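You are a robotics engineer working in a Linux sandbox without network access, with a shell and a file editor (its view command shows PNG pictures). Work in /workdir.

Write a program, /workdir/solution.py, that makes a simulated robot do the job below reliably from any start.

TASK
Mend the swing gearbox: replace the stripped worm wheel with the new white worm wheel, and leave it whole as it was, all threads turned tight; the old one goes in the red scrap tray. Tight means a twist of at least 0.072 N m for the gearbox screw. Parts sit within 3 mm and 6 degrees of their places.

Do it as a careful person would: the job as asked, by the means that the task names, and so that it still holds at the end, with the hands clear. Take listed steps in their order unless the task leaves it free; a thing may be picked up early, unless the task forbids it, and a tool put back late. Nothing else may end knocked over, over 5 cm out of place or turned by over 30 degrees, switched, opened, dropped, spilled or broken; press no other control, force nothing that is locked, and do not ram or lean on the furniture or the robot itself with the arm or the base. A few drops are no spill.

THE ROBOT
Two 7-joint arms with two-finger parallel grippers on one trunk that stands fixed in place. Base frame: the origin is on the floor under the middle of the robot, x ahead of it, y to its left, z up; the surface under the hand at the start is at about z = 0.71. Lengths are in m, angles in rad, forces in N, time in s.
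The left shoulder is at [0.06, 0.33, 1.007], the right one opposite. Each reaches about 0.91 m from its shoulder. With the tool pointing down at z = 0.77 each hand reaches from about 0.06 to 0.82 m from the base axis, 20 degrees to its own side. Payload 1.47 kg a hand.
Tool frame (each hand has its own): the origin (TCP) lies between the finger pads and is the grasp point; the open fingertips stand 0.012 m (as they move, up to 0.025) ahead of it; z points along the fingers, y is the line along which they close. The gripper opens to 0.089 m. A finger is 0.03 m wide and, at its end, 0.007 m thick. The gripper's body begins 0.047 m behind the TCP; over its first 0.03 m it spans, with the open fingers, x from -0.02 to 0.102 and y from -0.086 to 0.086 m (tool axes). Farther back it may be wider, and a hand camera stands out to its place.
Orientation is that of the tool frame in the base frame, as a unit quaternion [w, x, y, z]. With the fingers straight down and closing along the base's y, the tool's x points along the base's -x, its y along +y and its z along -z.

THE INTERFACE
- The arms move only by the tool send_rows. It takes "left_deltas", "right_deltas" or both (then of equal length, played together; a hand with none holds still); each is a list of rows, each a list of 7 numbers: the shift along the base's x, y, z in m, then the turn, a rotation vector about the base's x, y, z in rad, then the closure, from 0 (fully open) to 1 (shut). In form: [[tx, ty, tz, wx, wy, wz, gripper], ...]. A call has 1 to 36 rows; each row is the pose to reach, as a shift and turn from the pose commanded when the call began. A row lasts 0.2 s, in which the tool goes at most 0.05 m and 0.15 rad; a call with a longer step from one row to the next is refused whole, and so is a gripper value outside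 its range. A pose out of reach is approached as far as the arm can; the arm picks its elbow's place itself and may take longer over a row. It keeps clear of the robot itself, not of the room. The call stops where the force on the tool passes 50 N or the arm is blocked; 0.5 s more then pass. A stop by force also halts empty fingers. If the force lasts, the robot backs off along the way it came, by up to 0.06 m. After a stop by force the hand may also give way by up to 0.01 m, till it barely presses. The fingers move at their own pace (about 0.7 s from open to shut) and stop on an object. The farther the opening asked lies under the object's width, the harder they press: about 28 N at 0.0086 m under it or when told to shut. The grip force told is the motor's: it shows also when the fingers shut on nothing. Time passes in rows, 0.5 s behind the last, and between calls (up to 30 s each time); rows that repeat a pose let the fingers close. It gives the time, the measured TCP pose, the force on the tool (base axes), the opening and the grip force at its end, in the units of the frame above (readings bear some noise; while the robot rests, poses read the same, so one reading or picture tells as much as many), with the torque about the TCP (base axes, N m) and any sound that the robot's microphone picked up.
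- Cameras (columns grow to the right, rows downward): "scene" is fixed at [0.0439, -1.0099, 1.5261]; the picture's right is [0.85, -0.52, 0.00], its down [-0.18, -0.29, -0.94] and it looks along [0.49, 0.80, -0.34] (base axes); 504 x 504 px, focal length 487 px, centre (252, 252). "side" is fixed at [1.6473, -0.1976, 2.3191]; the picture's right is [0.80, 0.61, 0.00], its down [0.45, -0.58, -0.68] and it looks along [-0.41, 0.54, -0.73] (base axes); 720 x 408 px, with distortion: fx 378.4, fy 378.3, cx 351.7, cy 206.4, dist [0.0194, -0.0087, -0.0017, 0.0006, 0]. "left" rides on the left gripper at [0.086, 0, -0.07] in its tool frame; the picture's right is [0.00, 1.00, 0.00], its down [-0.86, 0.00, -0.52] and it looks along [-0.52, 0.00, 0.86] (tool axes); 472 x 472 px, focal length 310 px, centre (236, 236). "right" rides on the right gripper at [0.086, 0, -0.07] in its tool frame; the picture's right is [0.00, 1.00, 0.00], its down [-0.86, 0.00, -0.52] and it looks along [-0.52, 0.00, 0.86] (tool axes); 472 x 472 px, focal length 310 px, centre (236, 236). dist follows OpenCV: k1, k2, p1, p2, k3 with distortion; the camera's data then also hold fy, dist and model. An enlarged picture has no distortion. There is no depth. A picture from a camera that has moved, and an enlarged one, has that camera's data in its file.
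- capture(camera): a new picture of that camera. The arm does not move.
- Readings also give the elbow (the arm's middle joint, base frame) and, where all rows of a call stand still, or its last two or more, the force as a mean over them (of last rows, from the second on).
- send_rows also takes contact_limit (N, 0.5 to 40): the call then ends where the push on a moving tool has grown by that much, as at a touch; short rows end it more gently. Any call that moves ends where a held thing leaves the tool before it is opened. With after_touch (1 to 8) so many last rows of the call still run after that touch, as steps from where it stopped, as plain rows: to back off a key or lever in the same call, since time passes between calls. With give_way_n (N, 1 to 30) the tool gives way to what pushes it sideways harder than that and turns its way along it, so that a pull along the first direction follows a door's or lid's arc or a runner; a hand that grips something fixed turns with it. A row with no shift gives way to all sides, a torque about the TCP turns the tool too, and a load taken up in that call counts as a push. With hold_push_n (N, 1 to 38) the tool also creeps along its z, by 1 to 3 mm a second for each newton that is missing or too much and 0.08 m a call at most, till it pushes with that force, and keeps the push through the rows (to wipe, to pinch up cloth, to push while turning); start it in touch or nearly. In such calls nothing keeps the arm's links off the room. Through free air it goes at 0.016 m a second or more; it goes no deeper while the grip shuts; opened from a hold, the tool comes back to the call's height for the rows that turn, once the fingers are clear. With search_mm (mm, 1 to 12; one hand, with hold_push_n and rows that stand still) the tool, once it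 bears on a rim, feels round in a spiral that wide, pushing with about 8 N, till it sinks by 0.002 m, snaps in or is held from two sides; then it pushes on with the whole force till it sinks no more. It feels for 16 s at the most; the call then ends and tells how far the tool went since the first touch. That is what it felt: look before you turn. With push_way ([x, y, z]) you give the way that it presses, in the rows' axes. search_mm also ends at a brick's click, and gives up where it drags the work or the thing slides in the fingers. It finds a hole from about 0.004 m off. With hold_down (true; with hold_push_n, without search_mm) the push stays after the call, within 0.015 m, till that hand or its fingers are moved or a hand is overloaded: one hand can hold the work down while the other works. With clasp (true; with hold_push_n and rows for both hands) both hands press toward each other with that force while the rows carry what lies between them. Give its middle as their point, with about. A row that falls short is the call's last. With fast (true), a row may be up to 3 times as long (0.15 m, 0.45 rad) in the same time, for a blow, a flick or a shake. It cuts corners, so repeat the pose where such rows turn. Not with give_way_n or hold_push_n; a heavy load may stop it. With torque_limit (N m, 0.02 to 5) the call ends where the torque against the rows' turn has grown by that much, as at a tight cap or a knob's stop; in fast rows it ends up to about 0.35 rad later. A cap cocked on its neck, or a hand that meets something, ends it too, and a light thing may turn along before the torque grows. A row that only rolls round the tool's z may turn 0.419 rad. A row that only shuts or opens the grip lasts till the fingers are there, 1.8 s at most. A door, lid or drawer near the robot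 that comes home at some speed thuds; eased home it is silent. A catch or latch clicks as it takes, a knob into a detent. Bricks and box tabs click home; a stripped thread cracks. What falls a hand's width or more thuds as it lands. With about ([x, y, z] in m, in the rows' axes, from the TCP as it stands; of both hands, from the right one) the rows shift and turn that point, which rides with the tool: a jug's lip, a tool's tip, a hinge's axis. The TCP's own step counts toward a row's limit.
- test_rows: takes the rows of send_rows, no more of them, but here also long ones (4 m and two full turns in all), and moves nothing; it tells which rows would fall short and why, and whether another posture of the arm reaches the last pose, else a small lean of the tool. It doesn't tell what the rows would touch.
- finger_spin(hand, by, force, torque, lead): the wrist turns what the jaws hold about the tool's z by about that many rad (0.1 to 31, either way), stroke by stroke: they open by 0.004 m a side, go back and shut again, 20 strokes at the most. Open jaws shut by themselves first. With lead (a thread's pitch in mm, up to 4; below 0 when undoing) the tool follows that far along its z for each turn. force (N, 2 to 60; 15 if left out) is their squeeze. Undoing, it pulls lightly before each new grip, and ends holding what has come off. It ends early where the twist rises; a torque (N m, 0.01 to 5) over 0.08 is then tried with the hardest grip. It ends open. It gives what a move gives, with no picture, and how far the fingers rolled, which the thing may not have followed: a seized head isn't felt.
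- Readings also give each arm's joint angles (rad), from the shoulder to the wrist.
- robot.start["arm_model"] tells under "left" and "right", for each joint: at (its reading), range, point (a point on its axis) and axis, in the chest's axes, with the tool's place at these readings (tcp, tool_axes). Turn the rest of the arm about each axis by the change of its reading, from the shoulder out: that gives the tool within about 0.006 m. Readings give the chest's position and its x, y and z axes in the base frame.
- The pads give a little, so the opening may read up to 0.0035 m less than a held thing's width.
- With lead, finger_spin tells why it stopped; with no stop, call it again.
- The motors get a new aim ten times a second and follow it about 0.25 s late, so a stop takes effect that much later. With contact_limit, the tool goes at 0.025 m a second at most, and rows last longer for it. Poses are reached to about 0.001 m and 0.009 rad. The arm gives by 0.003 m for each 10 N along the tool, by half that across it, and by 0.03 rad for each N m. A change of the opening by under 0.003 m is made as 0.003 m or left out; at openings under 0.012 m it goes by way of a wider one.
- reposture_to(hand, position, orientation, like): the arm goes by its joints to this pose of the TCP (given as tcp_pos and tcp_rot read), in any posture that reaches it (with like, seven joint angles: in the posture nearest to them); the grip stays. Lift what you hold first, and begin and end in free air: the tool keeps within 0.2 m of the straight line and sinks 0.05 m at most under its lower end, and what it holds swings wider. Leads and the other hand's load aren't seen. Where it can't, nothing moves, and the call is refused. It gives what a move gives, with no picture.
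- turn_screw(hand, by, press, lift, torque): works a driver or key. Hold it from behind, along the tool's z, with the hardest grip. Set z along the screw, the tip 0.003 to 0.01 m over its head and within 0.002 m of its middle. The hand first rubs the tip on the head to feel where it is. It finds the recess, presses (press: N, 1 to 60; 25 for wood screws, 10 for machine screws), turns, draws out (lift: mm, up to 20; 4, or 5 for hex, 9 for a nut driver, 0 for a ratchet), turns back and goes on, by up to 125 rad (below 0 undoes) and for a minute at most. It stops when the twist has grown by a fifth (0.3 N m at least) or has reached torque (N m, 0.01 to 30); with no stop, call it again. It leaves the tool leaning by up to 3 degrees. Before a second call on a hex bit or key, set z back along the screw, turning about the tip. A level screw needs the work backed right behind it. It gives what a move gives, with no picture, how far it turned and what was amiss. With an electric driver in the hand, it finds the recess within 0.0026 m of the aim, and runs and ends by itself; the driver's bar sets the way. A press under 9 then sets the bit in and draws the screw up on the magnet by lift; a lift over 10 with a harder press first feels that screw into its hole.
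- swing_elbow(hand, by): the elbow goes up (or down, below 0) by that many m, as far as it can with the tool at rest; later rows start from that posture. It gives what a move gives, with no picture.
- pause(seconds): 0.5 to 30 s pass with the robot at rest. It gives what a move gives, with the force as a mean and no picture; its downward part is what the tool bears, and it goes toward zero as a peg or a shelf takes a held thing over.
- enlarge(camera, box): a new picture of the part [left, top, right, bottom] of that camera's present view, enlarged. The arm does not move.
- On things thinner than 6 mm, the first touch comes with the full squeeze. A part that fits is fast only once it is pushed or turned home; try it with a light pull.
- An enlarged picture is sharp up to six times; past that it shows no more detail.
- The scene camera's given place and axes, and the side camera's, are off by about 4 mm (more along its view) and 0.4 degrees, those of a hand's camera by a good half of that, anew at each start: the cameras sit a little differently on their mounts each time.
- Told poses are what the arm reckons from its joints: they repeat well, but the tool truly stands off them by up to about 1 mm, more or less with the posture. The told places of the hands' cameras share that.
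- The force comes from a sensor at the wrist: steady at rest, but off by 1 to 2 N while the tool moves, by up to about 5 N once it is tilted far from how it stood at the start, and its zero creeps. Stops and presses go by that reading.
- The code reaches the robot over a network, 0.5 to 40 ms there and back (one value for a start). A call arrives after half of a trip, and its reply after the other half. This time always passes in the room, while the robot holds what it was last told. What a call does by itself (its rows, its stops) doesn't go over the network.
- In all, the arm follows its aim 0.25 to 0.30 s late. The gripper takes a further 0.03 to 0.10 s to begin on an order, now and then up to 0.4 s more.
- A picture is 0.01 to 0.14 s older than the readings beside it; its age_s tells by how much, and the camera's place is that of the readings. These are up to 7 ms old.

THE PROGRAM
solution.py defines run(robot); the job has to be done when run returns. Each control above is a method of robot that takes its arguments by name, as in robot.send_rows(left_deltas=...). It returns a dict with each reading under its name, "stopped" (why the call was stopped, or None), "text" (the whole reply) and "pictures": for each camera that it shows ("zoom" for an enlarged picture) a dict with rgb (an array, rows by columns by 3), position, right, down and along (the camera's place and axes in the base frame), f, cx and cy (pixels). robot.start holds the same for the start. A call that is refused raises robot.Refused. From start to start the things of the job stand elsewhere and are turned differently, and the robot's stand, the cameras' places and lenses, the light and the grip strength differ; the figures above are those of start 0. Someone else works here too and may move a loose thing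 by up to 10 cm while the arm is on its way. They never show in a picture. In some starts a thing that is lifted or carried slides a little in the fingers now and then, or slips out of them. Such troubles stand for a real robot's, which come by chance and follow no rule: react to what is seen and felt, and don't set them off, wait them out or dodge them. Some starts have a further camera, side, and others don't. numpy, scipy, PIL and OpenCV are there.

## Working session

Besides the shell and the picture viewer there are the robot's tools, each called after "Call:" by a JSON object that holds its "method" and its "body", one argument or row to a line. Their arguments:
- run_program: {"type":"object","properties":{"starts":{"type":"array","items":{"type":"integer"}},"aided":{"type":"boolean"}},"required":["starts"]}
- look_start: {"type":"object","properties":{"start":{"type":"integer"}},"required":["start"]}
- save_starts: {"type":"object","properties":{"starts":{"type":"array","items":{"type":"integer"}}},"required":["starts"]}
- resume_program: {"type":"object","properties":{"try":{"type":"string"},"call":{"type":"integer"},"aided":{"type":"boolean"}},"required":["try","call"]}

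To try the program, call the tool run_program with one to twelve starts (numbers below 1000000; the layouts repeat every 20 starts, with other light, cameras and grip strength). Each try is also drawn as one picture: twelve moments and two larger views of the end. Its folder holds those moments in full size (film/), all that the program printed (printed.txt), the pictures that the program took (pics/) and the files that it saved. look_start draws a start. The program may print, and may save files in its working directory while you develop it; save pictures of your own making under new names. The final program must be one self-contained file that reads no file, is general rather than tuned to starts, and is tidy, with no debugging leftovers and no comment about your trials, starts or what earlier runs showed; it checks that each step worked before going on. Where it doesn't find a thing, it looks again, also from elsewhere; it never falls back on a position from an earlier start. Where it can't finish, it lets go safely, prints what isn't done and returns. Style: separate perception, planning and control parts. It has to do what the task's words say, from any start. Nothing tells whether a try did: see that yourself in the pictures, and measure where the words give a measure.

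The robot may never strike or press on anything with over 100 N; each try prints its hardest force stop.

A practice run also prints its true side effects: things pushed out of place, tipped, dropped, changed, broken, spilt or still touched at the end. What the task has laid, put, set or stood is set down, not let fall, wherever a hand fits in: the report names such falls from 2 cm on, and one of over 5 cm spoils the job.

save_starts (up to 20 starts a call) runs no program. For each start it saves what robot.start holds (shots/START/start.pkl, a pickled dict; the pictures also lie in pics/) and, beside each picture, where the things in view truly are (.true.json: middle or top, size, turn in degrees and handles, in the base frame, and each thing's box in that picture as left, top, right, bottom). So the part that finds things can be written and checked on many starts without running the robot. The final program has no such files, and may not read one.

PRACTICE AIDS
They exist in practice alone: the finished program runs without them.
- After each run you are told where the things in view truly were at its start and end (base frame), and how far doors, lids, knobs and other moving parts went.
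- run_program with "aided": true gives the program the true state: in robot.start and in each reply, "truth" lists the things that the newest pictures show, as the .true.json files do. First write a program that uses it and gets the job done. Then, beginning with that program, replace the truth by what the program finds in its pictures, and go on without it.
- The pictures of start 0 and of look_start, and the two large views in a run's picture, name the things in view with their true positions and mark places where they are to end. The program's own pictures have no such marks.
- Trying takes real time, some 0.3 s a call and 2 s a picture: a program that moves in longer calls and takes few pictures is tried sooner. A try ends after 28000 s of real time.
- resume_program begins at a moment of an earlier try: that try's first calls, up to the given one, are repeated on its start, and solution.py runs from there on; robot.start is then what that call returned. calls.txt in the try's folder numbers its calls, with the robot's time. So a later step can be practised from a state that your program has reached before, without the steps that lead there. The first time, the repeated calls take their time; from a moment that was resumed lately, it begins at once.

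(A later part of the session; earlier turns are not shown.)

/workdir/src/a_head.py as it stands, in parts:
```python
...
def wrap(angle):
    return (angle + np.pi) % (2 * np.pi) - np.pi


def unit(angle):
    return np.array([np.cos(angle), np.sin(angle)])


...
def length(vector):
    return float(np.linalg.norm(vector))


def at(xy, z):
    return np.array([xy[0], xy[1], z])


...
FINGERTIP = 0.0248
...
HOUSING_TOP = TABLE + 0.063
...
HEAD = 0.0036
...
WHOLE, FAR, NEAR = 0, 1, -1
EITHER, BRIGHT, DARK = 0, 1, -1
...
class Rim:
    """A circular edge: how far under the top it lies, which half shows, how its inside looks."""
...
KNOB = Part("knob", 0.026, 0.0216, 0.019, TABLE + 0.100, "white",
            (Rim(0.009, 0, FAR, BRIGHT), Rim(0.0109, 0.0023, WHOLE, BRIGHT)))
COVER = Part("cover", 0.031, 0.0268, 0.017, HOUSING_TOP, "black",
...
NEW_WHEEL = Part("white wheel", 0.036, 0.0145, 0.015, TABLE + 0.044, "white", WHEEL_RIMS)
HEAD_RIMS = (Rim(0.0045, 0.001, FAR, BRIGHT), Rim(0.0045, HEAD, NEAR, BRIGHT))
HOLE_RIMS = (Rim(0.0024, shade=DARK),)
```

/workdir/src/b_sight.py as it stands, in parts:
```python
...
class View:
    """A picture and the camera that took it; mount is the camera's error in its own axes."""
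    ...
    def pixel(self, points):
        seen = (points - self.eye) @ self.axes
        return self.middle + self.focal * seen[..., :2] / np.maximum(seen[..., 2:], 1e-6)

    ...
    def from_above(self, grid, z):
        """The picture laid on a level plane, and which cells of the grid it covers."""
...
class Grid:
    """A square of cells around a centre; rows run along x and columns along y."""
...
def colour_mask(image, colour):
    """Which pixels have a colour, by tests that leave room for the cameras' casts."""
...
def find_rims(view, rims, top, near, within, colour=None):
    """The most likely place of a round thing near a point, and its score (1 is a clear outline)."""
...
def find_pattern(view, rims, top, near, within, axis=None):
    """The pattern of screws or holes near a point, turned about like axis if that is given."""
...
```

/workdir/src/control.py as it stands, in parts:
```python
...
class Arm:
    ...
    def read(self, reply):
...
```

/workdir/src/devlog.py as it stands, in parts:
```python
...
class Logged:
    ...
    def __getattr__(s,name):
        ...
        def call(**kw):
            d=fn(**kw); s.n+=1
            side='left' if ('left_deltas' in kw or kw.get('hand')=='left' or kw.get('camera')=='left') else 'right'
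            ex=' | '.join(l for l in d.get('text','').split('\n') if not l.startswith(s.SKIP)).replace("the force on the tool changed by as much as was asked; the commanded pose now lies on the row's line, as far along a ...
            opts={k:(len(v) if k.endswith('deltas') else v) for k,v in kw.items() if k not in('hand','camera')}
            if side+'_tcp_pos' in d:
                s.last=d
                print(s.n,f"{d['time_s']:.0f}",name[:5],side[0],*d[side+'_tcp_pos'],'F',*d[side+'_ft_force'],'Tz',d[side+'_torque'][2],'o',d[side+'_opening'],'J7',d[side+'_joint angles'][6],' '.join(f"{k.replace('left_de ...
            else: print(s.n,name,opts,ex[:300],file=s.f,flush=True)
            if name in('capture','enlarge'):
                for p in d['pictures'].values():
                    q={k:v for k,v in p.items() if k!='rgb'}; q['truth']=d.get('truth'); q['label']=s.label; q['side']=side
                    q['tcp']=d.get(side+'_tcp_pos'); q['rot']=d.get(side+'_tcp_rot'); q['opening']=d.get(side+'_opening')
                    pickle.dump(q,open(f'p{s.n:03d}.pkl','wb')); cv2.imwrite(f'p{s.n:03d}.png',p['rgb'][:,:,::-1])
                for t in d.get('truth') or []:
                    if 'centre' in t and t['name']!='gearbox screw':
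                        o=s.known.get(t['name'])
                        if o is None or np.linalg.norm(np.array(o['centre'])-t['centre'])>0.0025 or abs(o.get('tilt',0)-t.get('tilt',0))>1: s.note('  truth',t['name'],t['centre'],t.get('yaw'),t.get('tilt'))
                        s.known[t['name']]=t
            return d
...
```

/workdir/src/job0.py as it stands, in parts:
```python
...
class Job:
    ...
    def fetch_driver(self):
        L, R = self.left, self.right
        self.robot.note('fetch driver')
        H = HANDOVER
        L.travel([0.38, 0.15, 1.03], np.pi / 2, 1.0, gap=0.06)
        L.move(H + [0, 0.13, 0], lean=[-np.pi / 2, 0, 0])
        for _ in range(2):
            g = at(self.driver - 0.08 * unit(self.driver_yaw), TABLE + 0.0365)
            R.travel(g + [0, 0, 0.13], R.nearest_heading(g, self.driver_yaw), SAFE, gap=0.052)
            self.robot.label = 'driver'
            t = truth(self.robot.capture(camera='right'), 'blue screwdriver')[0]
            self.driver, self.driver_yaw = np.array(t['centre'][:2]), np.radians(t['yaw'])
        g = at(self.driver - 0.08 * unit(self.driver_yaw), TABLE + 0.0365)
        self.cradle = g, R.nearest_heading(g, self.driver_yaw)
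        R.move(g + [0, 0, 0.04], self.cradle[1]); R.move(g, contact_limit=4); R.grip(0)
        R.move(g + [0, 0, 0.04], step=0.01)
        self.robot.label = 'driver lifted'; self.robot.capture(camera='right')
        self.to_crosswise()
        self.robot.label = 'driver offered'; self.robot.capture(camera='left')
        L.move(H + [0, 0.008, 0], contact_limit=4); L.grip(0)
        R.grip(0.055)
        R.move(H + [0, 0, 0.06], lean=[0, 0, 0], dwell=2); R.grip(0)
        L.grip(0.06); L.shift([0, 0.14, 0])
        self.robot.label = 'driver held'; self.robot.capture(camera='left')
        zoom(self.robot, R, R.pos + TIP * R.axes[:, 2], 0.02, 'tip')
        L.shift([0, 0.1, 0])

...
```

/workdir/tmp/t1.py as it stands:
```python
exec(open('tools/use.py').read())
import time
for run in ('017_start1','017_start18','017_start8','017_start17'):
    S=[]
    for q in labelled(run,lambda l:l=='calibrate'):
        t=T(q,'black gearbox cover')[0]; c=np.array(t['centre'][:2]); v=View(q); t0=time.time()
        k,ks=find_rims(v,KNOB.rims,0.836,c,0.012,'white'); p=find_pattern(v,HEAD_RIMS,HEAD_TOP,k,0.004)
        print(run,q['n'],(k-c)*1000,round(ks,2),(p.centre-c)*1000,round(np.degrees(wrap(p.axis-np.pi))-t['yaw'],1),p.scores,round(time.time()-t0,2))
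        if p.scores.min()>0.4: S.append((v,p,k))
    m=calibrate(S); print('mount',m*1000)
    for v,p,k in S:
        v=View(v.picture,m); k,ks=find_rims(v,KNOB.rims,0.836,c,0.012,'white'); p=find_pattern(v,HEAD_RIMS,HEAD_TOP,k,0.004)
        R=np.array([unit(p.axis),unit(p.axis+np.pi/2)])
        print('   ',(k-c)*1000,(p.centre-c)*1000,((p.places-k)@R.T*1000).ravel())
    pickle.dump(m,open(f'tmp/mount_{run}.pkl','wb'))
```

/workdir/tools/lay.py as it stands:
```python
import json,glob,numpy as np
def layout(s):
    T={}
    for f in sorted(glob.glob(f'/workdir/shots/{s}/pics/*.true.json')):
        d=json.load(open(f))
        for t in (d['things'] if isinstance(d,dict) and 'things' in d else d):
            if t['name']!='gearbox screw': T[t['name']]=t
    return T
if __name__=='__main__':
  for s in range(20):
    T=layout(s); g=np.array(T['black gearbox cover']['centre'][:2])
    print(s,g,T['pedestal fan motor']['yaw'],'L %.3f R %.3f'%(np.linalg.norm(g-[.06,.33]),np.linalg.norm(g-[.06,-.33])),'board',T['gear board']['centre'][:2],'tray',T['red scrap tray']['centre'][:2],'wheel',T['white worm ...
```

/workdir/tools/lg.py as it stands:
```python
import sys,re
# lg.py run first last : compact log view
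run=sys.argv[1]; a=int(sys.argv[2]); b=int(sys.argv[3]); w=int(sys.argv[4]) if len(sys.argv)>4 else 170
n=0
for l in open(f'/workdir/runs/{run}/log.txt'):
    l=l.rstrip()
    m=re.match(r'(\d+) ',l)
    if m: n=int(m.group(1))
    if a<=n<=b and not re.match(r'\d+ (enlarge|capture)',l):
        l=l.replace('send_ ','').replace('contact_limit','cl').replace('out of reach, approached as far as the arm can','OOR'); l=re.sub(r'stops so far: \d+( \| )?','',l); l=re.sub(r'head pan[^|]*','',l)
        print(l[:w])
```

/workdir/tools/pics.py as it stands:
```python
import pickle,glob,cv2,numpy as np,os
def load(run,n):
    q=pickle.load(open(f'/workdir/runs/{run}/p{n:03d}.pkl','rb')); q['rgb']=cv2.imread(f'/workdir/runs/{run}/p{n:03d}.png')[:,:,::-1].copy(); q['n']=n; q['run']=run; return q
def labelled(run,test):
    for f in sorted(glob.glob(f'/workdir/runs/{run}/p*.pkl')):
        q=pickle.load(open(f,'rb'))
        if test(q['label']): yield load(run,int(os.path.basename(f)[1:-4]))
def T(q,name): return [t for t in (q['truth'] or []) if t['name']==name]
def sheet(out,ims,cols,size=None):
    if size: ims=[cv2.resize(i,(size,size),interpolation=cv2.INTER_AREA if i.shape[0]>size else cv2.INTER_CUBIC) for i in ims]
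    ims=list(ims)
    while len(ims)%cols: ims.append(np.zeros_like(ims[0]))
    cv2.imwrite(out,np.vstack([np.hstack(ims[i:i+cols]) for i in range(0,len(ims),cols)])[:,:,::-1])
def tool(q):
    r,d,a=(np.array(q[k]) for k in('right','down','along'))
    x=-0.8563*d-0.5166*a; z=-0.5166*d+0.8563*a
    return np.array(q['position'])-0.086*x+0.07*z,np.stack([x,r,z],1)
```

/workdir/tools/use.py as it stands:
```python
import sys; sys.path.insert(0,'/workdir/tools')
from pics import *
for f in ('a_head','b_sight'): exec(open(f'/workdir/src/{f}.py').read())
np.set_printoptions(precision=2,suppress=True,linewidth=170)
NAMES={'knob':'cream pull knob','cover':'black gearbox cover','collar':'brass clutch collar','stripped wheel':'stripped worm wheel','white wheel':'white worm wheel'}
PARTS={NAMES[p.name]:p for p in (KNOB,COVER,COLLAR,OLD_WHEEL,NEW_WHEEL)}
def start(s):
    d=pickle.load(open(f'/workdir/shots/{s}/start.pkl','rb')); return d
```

View /workdir/tmp/g1.png

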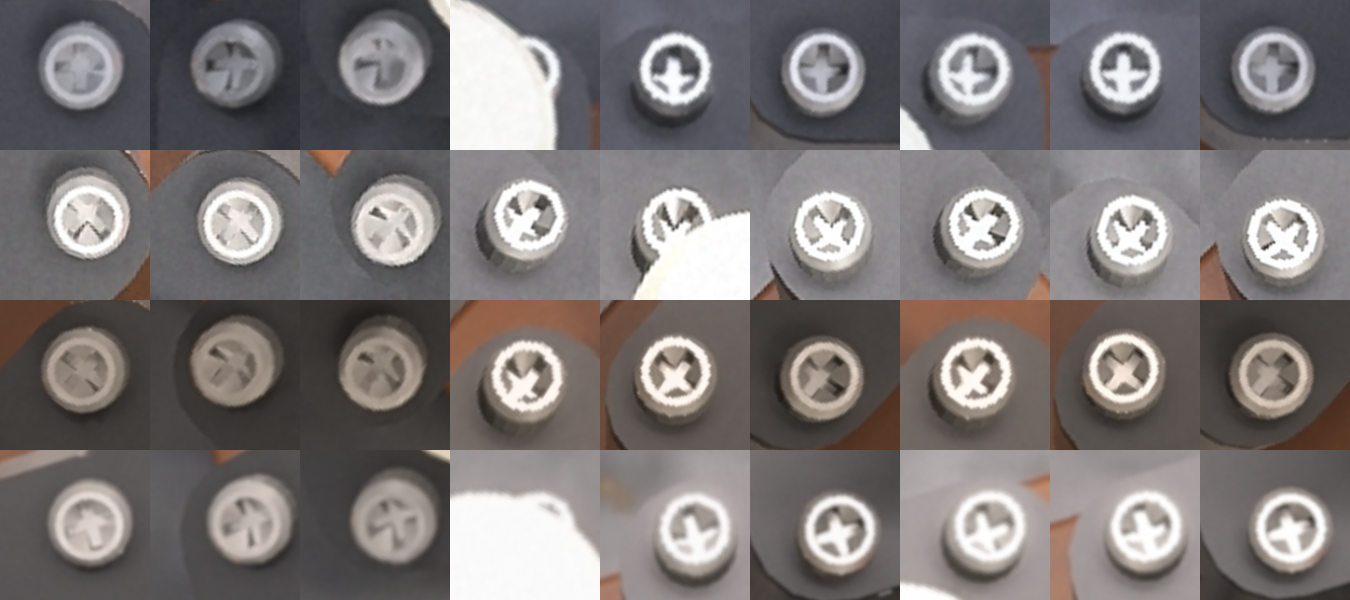

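```bash
cd /workdir; python - <<'E'
s=open('src/a_head.py').read()
s=s.replace("HEAD_RIMS = (Rim(0.0045, 0.001, FAR, BRIGHT), Rim(0.0045, HEAD, NEAR, BRIGHT))","HEAD_RIMS = (Rim(0.0036, shade=BRIGHT), Rim(0.0027, shade=DARK),\n             Rim(0.0045, 0.001, FAR, BRIGHT), Rim(0.0045, HEAD, NEAR))")
open('src/a_head.py','w').write(s)
E
sed -i 's/p.scores.min()>0.4/p.scores.min()>0.6/' tmp/t1.py; python tmp/t1.py
```

```text
017_start1 5 [-0.18 -2.2 ] 1.31 [-0.14 -2.16] -0.2 [1.27 1.09 1.06] 0.41
017_start1 7 [-0.54 -1.98] 1.25 [-0.06 -2.31] -0.4 [1.18 1.11 0.49] 0.37
017_start1 9 [-0.72  2.34] 1.25 [-0.93  2.56] -0.0 [0.57 1.18 1.18] 0.37
017_start1 11 [-1.11  2.6 ] 1.23 [-1.1   2.67] -0.1 [1.16 1.05 1.18] 0.4
mount [ 1.45 -1.57 -3.65 -2.08  0.71 -0.08]
    [-0.75  0.19] [-0.64  0.17] [ 29.94  30.81 -30.06  30.94 -29.94 -31.06]
    [-0.75  0.19] [-0.83  0.18] [ 29.97  31.03 -30.03  30.97 -29.97 -30.78]
017_start18 5 [2.42 1.3 ] 0.82 [2.29 1.89] 0.6 [1.25 1.28 1.21] 0.39
017_start18 7 [1.26 0.18] 1.0 [1.13 0.67] 0.2 [1.18 1.22 1.27] 0.39
017_start18 9 [-3.42  0.36] 0.79 [-2.34  0.37] 0.9 [1.11 0.8  0.94] 0.4
017_start18 11 [-2.39  0.55] 0.89 [-1.94  0.59] 0.7 [1.04 1.06 0.91] 0.38
mount [-0.33 -1.25 -0.17  1.57 -2.72 -1.68]
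    [0.37 0.93] [0.25 1.26] [ 30.2   31.32 -29.91  31.27 -29.85 -30.61]
    [-0.72 -0.  ] [-0.76  0.33] [ 30.02  31.14 -29.74  31.09 -29.67 -30.43]
    [-0.9   0.54] [-0.31  0.64] [ 30.54  30.63 -29.74  30.72 -29.48 -31.33]
    [-0.37  0.92] [0.18 1.14] [ 30.65  30.87 -29.46  30.65 -29.59 -31.22]
017_start8 5 [-2.59  0.74] 1.64 [-2.39  0.78] -0.2 [1.24 1.19 1.2 ] 0.34
017_start8 7 [-2.7  0.9] 1.32 [-2.61  1.02] -0.1 [1.2  1.23 1.26] 0.4
017_start8 9 [2.7 0. ] 1.28 [2.45 0.04] -0.1 [1.19 1.   1.11] 0.37
017_start8 11 [2.21 0.  ] 1.41 [ 1.96 -0.05] -0.1 [1.07 1.04 1.17] 0.36
mount [ 1.46  2.27 -1.16 -0.17 -1.39 -1.27]
    [-0.19  0.19] [-0.18  0.31] [ 30.06  30.87 -29.94  30.9  -29.89 -31.06]
    [0.   0.36] [-0.15  0.48] [ 30.22  31.06 -29.78  31.04 -29.87 -31.08]
    [0.   0.36] [0.01 0.31] [ 29.89  31.05 -29.94  30.9  -30.06 -30.87]
    [-0.19  0.37] [-0.18  0.24] [ 29.89  31.06 -30.11  31.08 -30.06 -30.87]
017_start17 5 [-1.47  0.37] 1.34 [-1.82  0.82] 0.3 [1.18 1.14 1.07] 0.37
017_start17 7 [-1.26  0.18] 1.31 [-1.38  0.54] 0.1 [1.17 1.12 0.38] 0.37
017_start17 9 [0.9  3.24] 0.94 [1.19 3.38] 0.4 [0.49 1.08 0.98] 0.39
017_start17 11 [0.92 3.14] 0.94 [1.13 3.51] 0.4 [1.16 1.04 1.02] 0.37
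mount [ 1.21 -0.07 -0.58 -3.14  2.05  0.69]
    [-0.18  1.66] [-0.35  2.19] [ 30.57  31.1  -29.37  31.08 -29.54 -31.16]
    [-0.37  1.85] [-0.41  2.06] [ 30.43  31.08 -29.9   30.85 -29.88 -30.99]
```

```bash
cd /workdir; python - <<'E'
s=open('src/a_head.py').read()
s=s.replace("(Rim(0.009, 0, FAR, BRIGHT), Rim(0.0109, 0.0023, WHOLE, BRIGHT))","(Rim(0.009, shade=BRIGHT), Rim(0.0109, 0.0023, shade=BRIGHT))")
open('src/a_head.py','w').write(s)
E
cat > tmp/t3.py <<'E'
exec(open('tools/use.py').read())
for run in ('017_start1','017_start18'):
    m=pickle.load(open(f'tmp/mount_{run}.pkl','rb'))
    for q in labelled(run,lambda l:True):
        l=q['label']; name=[n for n in PARTS if l.endswith(n)]
        v=View(q,m if q['side']=='right' else np.zeros(6))
        if name and not l.startswith('fitted'):
            P=PARTS[name[0]]; t=T(q,name[0])
            if not t: continue
            c=np.array(t[0]['centre'][:2]); top=t[0]['foot_top_z'][1]
            if l!=name[0]:
                tcp,ax=tool(q); top=tcp[2]-FINGERTIP+P.depth; c=tcp[:2]
                k,s=find_rims(v,P.rims,top,c,0.008); print(run[4:],q['n'],l[:22],'inhand',(at(k-c,0)@ax)[:2]*1000,round(s,2))
            else:
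                k,s=find_rims(v,P.rims,top,c,0.015,P.colour); print(run[4:],q['n'],l[:22],(k-c)*1000,round(s,2),'| false',round(find_rims(v,P.rims,top,c+[0.012,0.012],0.008,P.colour)[1],2))
        if l in('empty','brass clutch collar','stripped worm wheel','fitted white worm wheel','fitted brass clutch collar'):
            t=T(q,'pedestal fan motor')
            if t and np.linalg.norm(tool(q)[0][:2]-t[0]['centre'][:2])<0.06:
                c=tool(q)[0][:2]; p=find_pattern(v,HOLE_RIMS,HOUSING_TOP,c,0.01); print('    housing',(p.centre-c)*1000,round(np.degrees(wrap(p.axis-np.pi))-t[0]['yaw'],1),p.scores)
E
python tmp/t3.py
```

```text
start1 13 cream pull knob [-0.19  0.  ] 1.12 | false 0.2
start1 18 gripped cream pull kno inhand [-0.33  0.84] 1.24
start1 35 lifted cream pull knob inhand [-0.51  0.88] 1.18
start1 37 carried cream pull kno inhand [-0.33  0.84] 0.82
start1 134 black gearbox cover [-1.33  0.57] 0.55 | false 0.29
start1 141 gripped black gearbox  inhand [1.02 1.02] 0.38
start1 144 lifted black gearbox c inhand [1.14 0.89] 1.69
start1 146 carried black gearbox  inhand [1.14 0.89] 1.72
start1 151 brass clutch collar [-1.13  1.13] 0.97 | false 0.07
    housing [-1.56  2.56] -0.1 [2.18 2.02 2.11]
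start1 158 gripped brass clutch c inhand [2.04 0.75] 0.63
start1 161 lifted brass clutch co inhand [2.04 0.5 ] 0.68
start1 163 carried brass clutch c inhand [2.04 1.01] 0.69
start1 168 stripped worm wheel [-0.76  0.57] 0.85 | false 0.16
    housing [-0.82  1.74] -0.1 [2.1  2.06 2.08]
start1 175 gripped stripped worm  inhand [-0.63 -2.93] 0.5
start1 178 lifted stripped worm w inhand [2.03 0.77] 1.08
start1 180 carried stripped worm  inhand [2.03 0.77] 1.34
    housing [1.1  0.73] -0.1 [2.12 2.12 2.03]
start1 190 stripped worm wheel [-1.44  2.7 ] 1.3 | false 0.35
start1 197 gripped stripped worm  inhand [-1.98 -1.98] 0.7
start1 199 lifted stripped worm w inhand [-1.98 -2.16] 0.68
start1 201 carried stripped worm  inhand [-2.7  -2.16] 0.69
start1 208 white worm wheel [-0.72  0.72] 1.72 | false 0.11
start1 215 gripped white worm whe inhand [1.32 0.76] 1.39
start1 217 lifted white worm whee inhand [1.32 0.76] 1.37
start1 222 carried white worm whe inhand [1.37 0.94] 1.26
start1 224 seated white worm whee inhand [1.54 0.89] 0.36
    housing [-0.56  1.31] -0.1 [2.21 2.09 2.08]
start1 229 brass clutch collar [-1.26  0.36] 1.69 | false 0.02
start1 236 gripped brass clutch c inhand [1.27 0.77] 1.1
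start1 238 lifted brass clutch co inhand [1.39 1.15] 0.68
start1 243 carried brass clutch c inhand [1.27 0.76] 0.74
start1 246 seated brass clutch co inhand [1.02 1.27] 0.67
    housing [-0.8  -0.12] -0.6 [2.1  2.08 2.05]
start1 251 black gearbox cover [-0.57  0.19] 1.65 | false 0.31
start1 258 gripped black gearbox  inhand [0.89 0.89] 1.62
start1 260 lifted black gearbox c inhand [0.89 0.89] 1.65
start1 265 carried black gearbox  inhand [0.89 0.89] 1.72
start1 268 seated black gearbox c inhand [-7.01 -3.42] 0.26
start1 478 cream pull knob [-14.85  -1.88] 0.0 | false 0.0
start18 13 cream pull knob [-0.37  0.93] 1.02 | false 0.11
start18 20 gripped cream pull kno inhand [-0.13  1.15] 0.62
start18 35 lifted cream pull knob inhand [-0.13  1.15] 0.73
start18 37 carried cream pull kno inhand [-0.13  1.15] 0.81
start18 136 black gearbox cover [0.93 0.93] 0.84 | false 0.25
start18 143 gripped black gearbox  inhand [-0.5   1.02] 0.42
start18 146 lifted black gearbox c inhand [-0.38  1.15] 1.71
start18 148 carried black gearbox  inhand [-0.38  1.15] 1.47
start18 153 brass clutch collar [-0.19  1.11] 1.03 | false 0.14
    housing [1.29 1.12] 0.7 [2.09 2.16 2.09]
start18 160 gripped brass clutch c inhand [1.27 1.02] 0.74
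start18 163 lifted brass clutch co inhand [1.4  1.15] 0.68
start18 165 carried brass clutch c inhand [1.4  0.89] 0.91
start18 170 stripped worm wheel [-0.19  1.68] 1.05 | false 0.23
    housing [0.29 1.62] 0.7 [2.13 2.17 2.11]
start18 177 gripped stripped worm  inhand [0.25 1.27] 0.41
start18 180 lifted stripped worm w inhand [0.13 1.15] 1.41
start18 182 carried stripped worm  inhand [0.12 1.15] 1.38
    housing [1.63 2.4 ] 0.9 [2.15 2.16 2.1 ]
start18 192 stripped worm wheel [1.98 1.8 ] 1.5 | false 0.35
start18 199 gripped stripped worm  inhand [ 3.06 -0.2 ] 0.73
start18 201 lifted stripped worm w inhand [ 3.06 -0.19] 0.75
start18 203 carried stripped worm  inhand [3.06 0.53] 0.64
start18 210 white worm wheel [0.54 0.54] 1.82 | false 0.09
start18 217 gripped white worm whe inhand [-0.15  1.04] 1.35
start18 219 lifted white worm whee inhand [-0.14  1.04] 1.36
start18 224 carried white worm whe inhand [-0.09  1.2 ] 1.27
start18 227 seated white worm whee inhand [-0.27  1.68] 0.42
    housing [1.79 1.08] -0.1 [2.09 2.07 2.07]
start18 232 brass clutch collar [0.54 0.  ] 1.73 | false 0.04
start18 239 gripped brass clutch c inhand [-0.    1.27] 1.27
start18 241 lifted brass clutch co inhand [-0.    1.53] 0.86
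start18 246 carried brass clutch c inhand [-0.    1.02] 0.74
start18 248 seated brass clutch co inhand [-0.13  1.15] 0.66
    housing [1.13 0.4 ] -0.1 [2.11 2.12 2.13]
start18 253 black gearbox cover [0.56 1.49] 1.51 | false 0.2
start18 260 gripped black gearbox  inhand [1.65 1.15] 1.33
start18 262 lifted black gearbox c inhand [1.66 1.15] 1.35
start18 267 carried black gearbox  inhand [1.53 1.27] 1.56
start18 270 seated black gearbox c inhand [0.24 1.28] 0.42
start18 477 cream pull knob [0.9 0.9] 1.59 | false 0.11
start18 484 gripped cream pull kno inhand [0.89 1.15] 0.64
start18 486 lifted cream pull knob inhand [0.76 1.27] 0.67
start18 491 carried cream pull kno inhand [-6.49 -0.63] 0.44
start18 494 seated cream pull knob inhand [-2.42 -0.39] 0.4
```

```bash
cd /workdir; cat >> src/b_sight.py <<'E'

def patches(view, grid, z, colour, smallest, largest):
    """The places (n by 2) of each patch of a colour whose area lies between two bounds."""
    image, covered = view.from_above(grid, z)
    count, labels = cv2.connectedComponents((colour_mask(image, colour) & covered).astype(np.uint8))
    areas = np.bincount(labels.ravel()) * grid.step ** 2
    places = grid.places()
    return [places[labels == k] for k in range(1, count) if smallest < areas[k] < largest]
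E
cat > tmp/t4.py <<'E'
exec(open('tools/use.py').read())
from lay import layout
for s in range(20):
    d=start(s); L=layout(s); v=View(d['pictures']['right'])
    t=L['blue screwdriver']; c=np.array(t['centre'][:2]); u=unit(np.radians(t['yaw'])); n=np.array([-u[1],u[0]])
    out=[]
    for p in patches(v,Grid([0.5,-0.2],0.3,0.001),DRIVER_AXIS+0.006,'blue',4e-5,2e-3):
        out.append(f"{len(p)}:{(p.mean(0)-c)@u*1000:.0f},{(p.mean(0)-c)@n*1000:.1f}[{((p-c)@u).min()*1000:.0f}]")
    w=np.array(L['white worm wheel']['centre'][:2]); k,ks=find_rims(v,NEW_WHEEL.rims,0.754,c,0.2,'white')
    g=np.array(L['cream pull knob']['centre'][:2]); r=[]
    for cam in('right','left'):
        vv=View(d['pictures'][cam]); kk,kks=find_rims(vv,KNOB.rims,0.836,np.array([0.5,-0.08]),0.25,'white'); r.append(f"{length(kk-g)*1000:.0f}/{kks:.2f}")
    tr=np.array(L['red scrap tray']['centre'][:2])
    P=patches(View(d['pictures']['left']),Grid([0.55,0.15],0.3,0.002),TABLE+0.015,'red',1e-3,3e-2)
    print(s,out,'wheel %.0f/%.2f'%(length(k-w)*1000,ks),'knob',r,'tray',[(len(p)*4,int(length(p.mean(0)-tr)*1000)) for p in P])
E
python tmp/t4.py
```

```text
0 ['269:-92,-3.6[-99]', '457:-11,-4.8[-23]'] wheel 4/1.32 knob ['3/1.38', '312/0.78'] tray [(13020, 2)]
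1 ['435:257,-25.3[246]', '439:-90,-3.0[-98]', '588:-12,-6.8[-24]'] wheel 2/1.30 knob ['149/0.91', '68/1.09'] tray [(14116, 9)]
2 ['458:-11,-7.6[-22]', '312:-90,-5.7[-97]'] wheel 5/1.18 knob ['4/1.50', '3/1.37'] tray [(13416, 1)]
3 ['367:-12,-4.5[-22]', '122:-92,-10.9[-98]', '52:-90,9.0[-94]'] wheel 1/1.47 knob ['0/1.18', '4/1.46'] tray [(13540, 5)]
4 ['358:-94,4.4[-102]', '516:-12,2.0[-24]'] wheel 6/1.43 knob ['176/1.22', '6/1.42'] tray [(12592, 2)]
5 ['222:-10,-3.1[-20]', '66:-89,-11.8[-94]', '57:-91,8.6[-95]', '93:294,39.5[290]'] wheel 2/1.15 knob ['3/1.26', '98/0.83'] tray [(13644, 5)]
6 ['252:-91,3.9[-97]', '362:-11,3.3[-21]'] wheel 7/1.22 knob ['5/1.29', '6/1.48'] tray [(13232, 0)]
7 ['528:-14,-10.8[-26]', '358:-92,-9.6[-100]'] wheel 6/1.43 knob ['4/1.36', '138/0.90'] tray [(13276, 4)]
8 ['136:-13,5.3[-23]'] wheel 2/1.31 knob ['192/1.44', '237/0.90'] tray [(13004, 0)]
9 ['406:-12,-5.1[-23]', '181:-93,-10.3[-99]', '67:-89,8.8[-94]'] wheel 2/1.57 knob ['0/1.29', '223/0.83'] tray [(13388, 3)]
10 ['464:-15,-3.4[-26]', '417:-95,-1.2[-102]'] wheel 2/1.31 knob ['2/1.44', '6/1.45'] tray [(13112, 0)]
11 ['286:-94,3.1[-102]', '465:-12,1.8[-23]'] wheel 7/1.58 knob ['283/0.74', '325/0.88'] tray [(12840, 1)]
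12 ['224:-91,-3.6[-98]', '369:-8,-6.0[-20]'] wheel 7/1.51 knob ['197/1.11', '200/0.83'] tray [(14012, 2)]
13 ['75:-90,-9.4[-96]', '240:-11,-0.3[-21]', '635:301,65.0[288]'] wheel 3/1.02 knob ['3/1.38', '6/1.50'] tray [(13184, 4)]
14 ['242:-93,-3.8[-100]', '444:-11,-3.9[-23]'] wheel 1/1.60 knob ['186/1.06', '207/0.69'] tray [(13504, 5)]
15 ['171:-91,-10.8[-97]', '351:-10,-5.3[-20]', '67:-86,7.0[-91]'] wheel 5/1.42 knob ['5/1.52', '1/0.96'] tray [(13196, 3)]
16 ['374:-89,-0.8[-96]', '489:-9,-4.0[-21]', '84:258,17.4[254]'] wheel 5/1.09 knob ['3/1.17', '108/0.78'] tray [(13772, 5)]
17 ['393:-14,-5.8[-25]', '352:-94,-3.4[-101]'] wheel 3/0.51 knob ['1/1.22', '1/1.41'] tray [(13624, 5)]
18 ['280:-96,-0.2[-103]', '423:-16,-0.4[-26]'] wheel 4/1.56 knob ['3/1.41', '319/0.85'] tray [(12376, 2)]
19 ['133:-96,-6.4[-101]', '364:-14,-1.0[-25]', '64:-92,10.7[-97]'] wheel 2/1.34 knob ['3/1.23', '226/0.71'] tray [(13256, 2)]
```

```bash
cd /workdir; cat > tmp/t5.py <<'E'
exec(open('tools/use.py').read())
from lay import layout
def col(v,p,r=1):
    u,w=np.rint(v.pixel(np.array(p))).astype(int)
    if not(2<u<470 and 2<w<470): return np.full(3,np.nan)
    return v.picture['rgb'][w-r:w+r+1,u-r:u+r+1].reshape(-1,3).mean(0)
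def wr(c): return f"{(c[0]-c[2])/(c[0]+c[2]+8):5.2f},{(c[0]-c[1])/(c[0]+c[1]+8):5.2f},{c[1]:3.0f}"
ims=[]
for s in range(20):
    d=start(s); L=layout(s); v=View(d['pictures']['right']); rgb=v.picture['rgb'].reshape(-1,3).astype(float)
    ok=(rgb[:,1]>35)&(rgb.max(1)<245); g=np.median(rgb[ok]/rgb[ok][:,1:2],axis=0)
    t=L['blue screwdriver']; c=np.array(t['centre'][:2]); u=unit(np.radians(t['yaw'])); n=np.array([-u[1],u[0]])
    print(s,g,'blue',wr(col(v,at(c-0.011*u,0.744))/g),'tan',wr(col(v,at(c+0.03*n+0.03*u,0.718),3)/g),'table',wr(col(v,at(c-0.06*n,0.71),3)/g),'wheel',wr(col(v,np.array(L['white worm wheel']['centre'])+[0,0.01,-0.006])/g))
    ims.append((v.from_above(Grid(c-0.03*u,0.09,0.001),0.735)[0]*255).astype('u1'))
sheet('tmp/g1.png',ims,7,181)
E
python tmp/t5.py
```

```text
0 [1.   1.   0.99] blue -0.31,-0.12,124 tan  0.27, 0.10,117 table -0.05,-0.02, 84 wheel -0.00,-0.00,241
1 [0.98 1.   1.1 ] blue -0.30,-0.11, 96 tan  0.30, 0.12, 96 table -0.02,-0.01, 83 wheel  0.06, 0.02,235
2 [0.99 1.   1.  ] blue -0.32,-0.12,111 tan  0.29, 0.11,112 table -0.03,-0.01, 79 wheel  0.05, 0.02,204
3 [1.05 1.   0.96] blue -0.34,-0.13,103 tan  0.29, 0.11, 99 table -0.03,-0.01, 70 wheel  0.02, 0.00,226
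4 [0.97 1.   1.04] blue -0.32,-0.13,137 tan  0.26, 0.10,121 table -0.04,-0.02, 92 wheel  0.02, 0.00,244
5 [1.1  1.   0.96] blue -0.34,-0.13,125 tan  0.29, 0.11,122 table -0.04,-0.02, 84 wheel  0.03, 0.00,228
6 [1.05 1.   0.95] blue -0.25,-0.08,136 tan  0.26, 0.10, 96 table -0.05,-0.02, 72 wheel  0.04, 0.02,167
7 [1.01 1.   1.04] blue -0.24,-0.08,119 tan  0.30, 0.11,119 table -0.02,-0.01, 82 wheel  0.05, 0.01,220
8 [1.1  1.   0.91] blue   nan,  nan,nan tan  0.25, 0.10,107 table   nan,  nan,nan wheel -0.02,-0.02,234
9 [1.06 1.   0.96] blue -0.34,-0.14,125 tan  0.28, 0.11,116 table -0.04,-0.02, 82 wheel -0.01,-0.02,249
10 [1.   1.   1.02] blue -0.38,-0.15, 79 tan  0.29, 0.11, 73 table -0.04,-0.01, 61 wheel  0.04, 0.01,168
11 [1.04 1.   0.99] blue -0.35,-0.14,117 tan  0.25, 0.10,105 table -0.06,-0.02, 80 wheel  0.01,-0.00,227
12 [1.05 1.   0.93] blue -0.35,-0.13, 89 tan  0.28, 0.11,104 table -0.05,-0.02, 67 wheel  0.06, 0.03,167
13 [1.08 1.   0.94] blue -0.33,-0.12,125 tan  0.28, 0.11,112 table -0.04,-0.01, 83 wheel  0.02, 0.00,217
14 [1.02 1.   0.97] blue -0.29,-0.10,118 tan  0.27, 0.11,106 table -0.05,-0.02, 77 wheel  0.01, 0.00,218
15 [1.05 1.   0.94] blue -0.33,-0.13,111 tan  0.30, 0.11,104 table -0.03,-0.01, 76 wheel  0.05, 0.02,190
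16 [0.96 1.   1.  ] blue -0.35,-0.14, 75 tan  0.31, 0.12, 62 table -0.03,-0.01, 55 wheel  0.12, 0.05,103
17 [1.04 1.   0.99] blue -0.35,-0.13, 89 tan  0.30, 0.12, 92 table -0.03,-0.01, 73 wheel  0.05, 0.01,132
18 [1.02 1.   1.  ] blue -0.34,-0.14,141 tan  0.27, 0.10,142 table -0.04,-0.02, 92 wheel  0.01,-0.00,240
19 [1.08 1.   0.98] blue -0.35,-0.14,118 tan  0.27, 0.10,116 table -0.04,-0.01, 78 wheel  0.01,-0.01,234
```

View /workdir/tmp/g1.png

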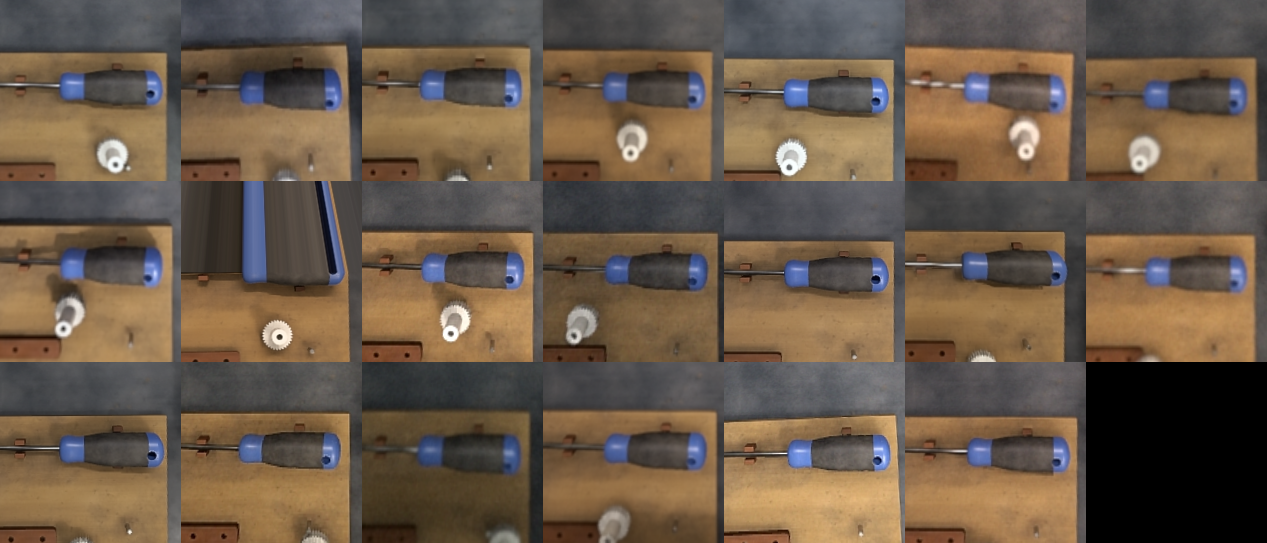

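```bash
cd /workdir; python tools/lg.py 017_start18 492 503 260 | grep -v truth; python tools/lg.py 017_start1 19 34 150 | grep -v truth;  python tools/lg.py 017_start1 360 392 150 | grep -v truth; grep -E 'turn_screw' runs/015_start0/printed.txt | cut -c1-330
```

```text
492 807 r 0.3493 -0.0398 0.8529 F -0.5 -0.9 -0.8 Tz 0.01 o 0.0215 J7 1.566 n=1 cl=4 , the hardest at 61 N | stopped in row 1 (right hand): touch
##   short by 0.0111
493 814 r 0.3476 -0.0398 0.8403 F -1.4 -1.5 1.2 Tz 0.02 o 0.0215 J7 1.588 n=11 hold_push_n=25 search_mm=3 the right tool went since the first touch: [-0.0021, 0.0001, -0.0127] | heard: snap | , the hardest at 61 N | stopped in row 11 (right hand): it sank and 
##   short by -0.0015
##   inhand seated cream pull knob [ 0.9  0.7 17.3] 1 -135.0
495 815 r 0.3476 -0.0398 0.8403 F -0.8 -1.5 -0.8 Tz 0.01 o 0.0371 J7 1.588 n=3 , the hardest at 61 N
496 816 r 0.3493 -0.0403 0.9159 F -0.9 -0.6 -0.6 Tz 0.01 o 0.0371 J7 1.529 n=2 , the hardest at 61 N
##    [0.81, 0.836]
498 818 r 0.349 -0.0402 0.9164 F -0.7 -1.1 -0.7 Tz 0.01 o 0.0 J7 1.531 n=3 , the hardest at 61 N
499 819 r 0.3491 -0.04 0.8758 F -0.7 -1.4 -0.5 Tz 0.01 o 0.0 J7 1.555 n=2 , the hardest at 61 N
500 820 r 0.3494 -0.0393 0.8615 F -1.0 -1.7 0.2 Tz 0.01 o 0.0 J7 1.567 n=1 cl=4 , the hardest at 61 N | stopped in row 1 (right hand): touch
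501 823 r 0.3496 -0.0391 0.8611 F -12.6 -12.3 36.0 Tz 0.04 o 0.0 J7 1.566 n=9 hold_push_n=35 , the hardest at 61 N
502 824 r 0.3489 -0.041 0.8994 F -1.4 -1.1 -0.5 Tz 0.0 o 0.0402 J7 1.531 n=2 , the hardest at 61 N
## [0.81, 0.836]
19 23 l 0.5397 0.1081 0.9153 F 1.3 0.1 -0.5 Tz -0.06 o 0.0 J7 1.934 n=10
20 25 l 0.5885 0.0159 0.8245 F 1.6 -0.1 -0.9 Tz -0.04 o 0.0 J7 2.185 n=4
21 25 l 0.6168 0.0077 0.8023 F 1.9 -0.2 -0.8 Tz -0.03 o 0.0 J7 2.215 n=1
22 27 l 0.6169 0.0081 0.7935 F 1.9 -0.1 0.2 Tz -0.04 o 0.0 J7 2.222 n=1 cl=5 stopped in row 1 (left hand): touch
23 29 l 0.6167 0.0082 0.7922 F -8.5 4.2 22.1 Tz -0.04 o 0.0 J7 2.229 n=7 hold_push_n=22 push_way=[0, 0, -1] hold_down=True
25 29 r 0.6649 -0.0051 0.8411 F 3.5 0.2 -3.0 Tz -0.01 o 0.0216 J7 0.787 n=1
26 30 r 0.6649 -0.0051 0.8411 F 5.0 0.9 -5.6 Tz -0.01 o 0.0216 J7 0.787 n=1
27 31 r 0.6649 -0.0051 0.8411 F 6.7 1.8 -8.2 Tz 0.02 o 0.0216 J7 0.785 n=1
28 32 r 0.6649 -0.0051 0.8411 F 8.2 2.8 -11.1 Tz 0.01 o 0.0216 J7 0.785 n=1
29 33 r 0.665 -0.0052 0.8513 F -1.3 0.4 0.9 Tz -0.01 o 0.0216 J7 0.784 n=1 heard: pop
30 34 l 0.5885 0.0154 0.8103 F 1.4 -0.2 -0.7 Tz -0.01 o 0.0 J7 2.201 n=2
31 36 l 0.5401 0.1082 0.9003 F 1.5 0.2 -1.1 Tz -0.06 o 0.0 J7 2.007 n=4
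32 39 l 0.3797 0.2195 1.0157 F 0.3 0.3 -0.4 Tz -0.01 o 0.0 J7 1.792 n=10
## lift cream pull knob
33 41 r 0.6647 -0.0047 0.8659 F 0.1 -0.3 -0.3 Tz -0.01 o 0.0216 J7 0.785 n=1 cl=8
34 42 r 0.6645 -0.0045 0.8741 F 0.2 -0.1 -0.3 Tz -0.01 o 0.0216 J7 0.785 n=1
360 634 l 0.3806 0.1505 1.0297 F 0.0 0.5 0.0 Tz 0.0 o 0.0598 J7 1.96 n=3
361 637 l 0.4012 0.0511 1.0 F 0.0 0.7 2.2 Tz 0.02 o 0.0598 J7 0.6 n=12
362 641 r 0.6095 -0.1072 0.8756 F -0.1 -0.6 -0.3 Tz -0.01 o 0.0515 J7 1.763 n=14
364 642 r 0.6097 -0.1075 0.8749 F 0.0 -0.7 -0.3 Tz -0.01 o 0.0515 J7 1.763 n=3
366 644 r 0.6106 -0.107 0.7865 F -0.2 -0.6 -0.3 Tz -0.01 o 0.0515 J7 1.724 n=3
367 646 r 0.6097 -0.1071 0.7461 F 0.0 -0.8 -0.3 Tz -0.01 o 0.0515 J7 1.707 n=2 cl=4
368 647 r 0.6097 -0.1065 0.746 F -0.1 -0.6 0.0 Tz 0.01 o 0.0335 J7 1.707 n=3
369 649 r 0.6093 -0.1072 0.7861 F -0.2 -0.5 -1.0 Tz -0.01 o 0.0335 J7 1.724 n=5
371 651 r 0.4203 -0.2697 0.9491 F -0.2 -0.7 -1.2 Tz -0.01 o 0.0335 J7 1.923 n=10
372 654 r 0.4007 -0.1419 1.0683 F -0.6 0.4 -2.2 Tz -0.06 o 0.0335 J7 1.183 n=11
373 655 r 0.4005 -0.092 1.0679 F -0.9 0.5 -1.8 Tz -0.09 o 0.0335 J7 1.112 n=3
375 661 l 0.4003 -0.071 1.0 F -0.6 0.9 2.4 Tz 0.09 o 0.0598 J7 0.576 n=4 cl=4
376 662 l 0.4002 -0.071 0.9999 F -0.4 0.5 2.5 Tz 0.22 o 0.0274 J7 0.576 n=3
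377 664 r 0.4004 -0.0924 1.0679 F -0.8 0.5 -1.2 Tz -0.09 o 0.0551 J7 1.112 n=3
378 667 r 0.401 -0.0803 1.0598 F -0.1 -0.6 -0.5 Tz -0.01 o 0.0551 J7 2.264 n=13
379 668 r 0.4006 -0.0803 1.0599 F -0.8 -0.8 -0.2 Tz -0.01 o 0.0335 J7 2.264 n=3
380 670 l 0.4003 -0.0711 0.9999 F -0.4 0.9 2.3 Tz 0.07 o 0.0605 J7 0.578 n=3
381 672 l 0.4005 0.0676 0.9999 F -0.2 0.3 2.6 Tz 0.05 o 0.0605 J7 0.602 n=4
384 673 l 0.4005 0.1676 1.0 F -0.6 1.3 2.6 Tz 0.1 o 0.0605 J7 0.593 n=3
## tighten [0.633 0.024]
385 678 r 0.6341 0.0236 0.9815 F 0.0 -0.8 -0.3 Tz 0.0 o 0.0335 J7 -0.545 n=21
387 679 r 0.6335 0.0247 0.9616 F -0.2 -0.8 -0.5 Tz -0.01 o 0.0335 J7 -0.545 n=1
388 680 r 0.6335 0.0233 0.9601 F -0.3 -0.9 -0.5 Tz 0.0 o 0.0335 J7 -0.541 n=1
389 680 r 0.6322 0.0246 0.9609 F -0.3 -0.8 -0.5 Tz -0.01 o 0.0335 J7 -0.545 n=1
390 681 r 0.6334 0.0232 0.9614 F -0.1 -0.8 -0.5 Tz 0.0 o 0.0335 J7 -0.546 n=1
392 744 turn_ r 0.6307 0.0137 0.9561 F 0.0 -0.7 -1.4 Tz -0.01 o 0.0335 J7 2.412 by=20 press=10 lift=4 torque=0.12 turned: 3.351 | stopped: the bit has
```

```bash
cd /workdir; grep -h -E 'turned|twist' runs/01[245]_start0/printed.txt runs/01[245]_start0/log.txt 2>/dev/null | cut -c1-330 | head -12; sed -n '/turn_/,$p' runs/015_start0/printed.txt | cut -c1-140 | head -5; tail -45 runs/015_start0/printed.txt | cut -c1-140 | head -40
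```

```text
120 turn_screw r [ 0.459  -0.1825  0.899 ] y-52 F [-0.1 -0.4 -0.5] Tz -0.01 o 0.0337 turned: -0.785 | stopped: the bit has left its recess
138 turn_screw r [ 0.458  -0.1844  0.8971] y-172 F [-0.3 -0.1 -0.8] Tz -0.01 o 0.0337 turned: 0.087 | stopped: the bit has slid off the head
152 turn_screw r [ 0.4533 -0.1885  0.8846] y118 F [-0.7 -0.1  0. ] Tz 0.0 o 0.0332 turned: 0.419 | stopped: the bit has left its recess
dict_keys(['stopped', 'text', 'time_s', 'left_tcp_pos', 'left_tcp_rot', 'left_ft_force', 'left_torque', 'left_opening', 'left_grip_force', 'left_joint angles', 'left_elbow', 'right_tcp_pos', 'right_tcp_rot', 'right_ft_force', 'right_torque', 'right_opening', 'right_grip_force', 'right_joint angles', 'right_elbow', 'chest positio
76 turn_screw r [ 0.4675 -0.1829  0.9526] y-107 F [-0.1 -0.1 -0.2] Tz 0.0 o 0.0337 turned: 0.07 | stopped: the twist has grown
84 turn_screw r [ 0.4685 -0.1823  0.9524] y-117 F [ 0.3 -0.3  0.2] Tz 0.01 o 0.0337 turned: 0.087 | stopped: the twist has grown
92 turn_screw r [ 0.4698 -0.1827  0.9524] y-130 F [-0.5  0.1  0.9] Tz 0.01 o 0.0337 turned: 0.07 | stopped: the twist has grown
99 turn_screw r [ 0.4694 -0.1824  0.9523] y-143 F [-0.2 -0.2  0.3] Tz 0.0 o 0.0337 turned: 0.07 | stopped: the twist has grown
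107 turn_screw r [ 0.4687 -0.1816  0.9523] y-156 F [ 0.1  0.  -0.5] Tz 0.0 o 0.0337 turned: 0.07 | stopped: the twist has grown
[ 0.4684 -0.1825  0.9524] [-2.  -0.8  9.8] [-0.1   0.24  0.01] 
-109.8 0.02 [-1.3 -0.6  7.9] 0.9523 
-112.6 0.09 [-1.2 -0.3  7.9] 0.9523 -98.0
-115.6 0.13 [-1.6  0.1  7. ] 0.9524 
-118.2 0.14 [-1.3 -0.2  7.5] 0.9524 -103.0
-112.8 -0.01 [-1.4 -0.1  7.2] 0.9525 
-107.0 -0.07 [-1.7  0.1  7.4] 0.9524 -101.0
-100.9 -0.05 [-0.8 -0.2  7.3] 0.9524 
-95.1 -0.04 [-1.1 -0.1  7.5] 0.9524 -89.0
-88.9 -0.01 [-1.  -0.3  7.1] 0.9525 
-82.8 -0.01 [-0.8 -0.3  7.4] 0.9524 -76.0
-88.7 0.0 [-0.9  0.1  7.1] 0.9524 
-94.8 0.01 [-1.2 -0.3  7.3] 0.9525 -82.0
-100.8 0.04 [-1.4 -0.3  7.6] 0.9525 
-106.6 0.08 [-1.  -0.6  7.5] 0.9525 -92.0
-112.7 0.09 [-1.2  0.   7.3] 0.9525 
-118.6 0.14 [-1.2 -0.4  7.1] 0.9525 -104.0
-124.5 0.17 [-1.2 -0.4  7.1] 0.9523 
-130.5 0.27 [-1.3 -0.5  6.9] 0.9523 -115.0
-136.1 0.25 [-1.2 -0.4  7. ] 0.9523 
-142.2 0.29 [-1.6 -0.3  7.2] 0.9523 -127.0
-152.0 0.36 [-1.1 -0.4  6.9] 0.9523 
-161.9 0.44 [-1.2 -0.7  7.4] 0.9523 -147.0
-171.7 0.52 [-1.3 -0.6  7. ] 0.9523 
178.5 0.68 [-0.9 -0.8  7.4] 0.9524 -166.0
168.6 0.74 [-1.2 -0.7  7.2] 0.9522 
159.0 0.79 [-1.2 -1.   7.1] 0.9522 174.0
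144.1 0.82 [-0.7 -0.6  6.2] 0.9522 
128.3 0.56 [-0.7 -0.9  6.8] 0.9516 164.0
114.1 0.88 [-0.5 -1.2  5.2] 0.9515 
98.8 0.8 [-0.5 -0.7  5.1] 0.9511 151.0
83.0 0.5 [-0.3 -0.2  4.5] 0.9508 
67.8 0.37 [-1.1 -0.5  5.5] 0.9509 150.0
```

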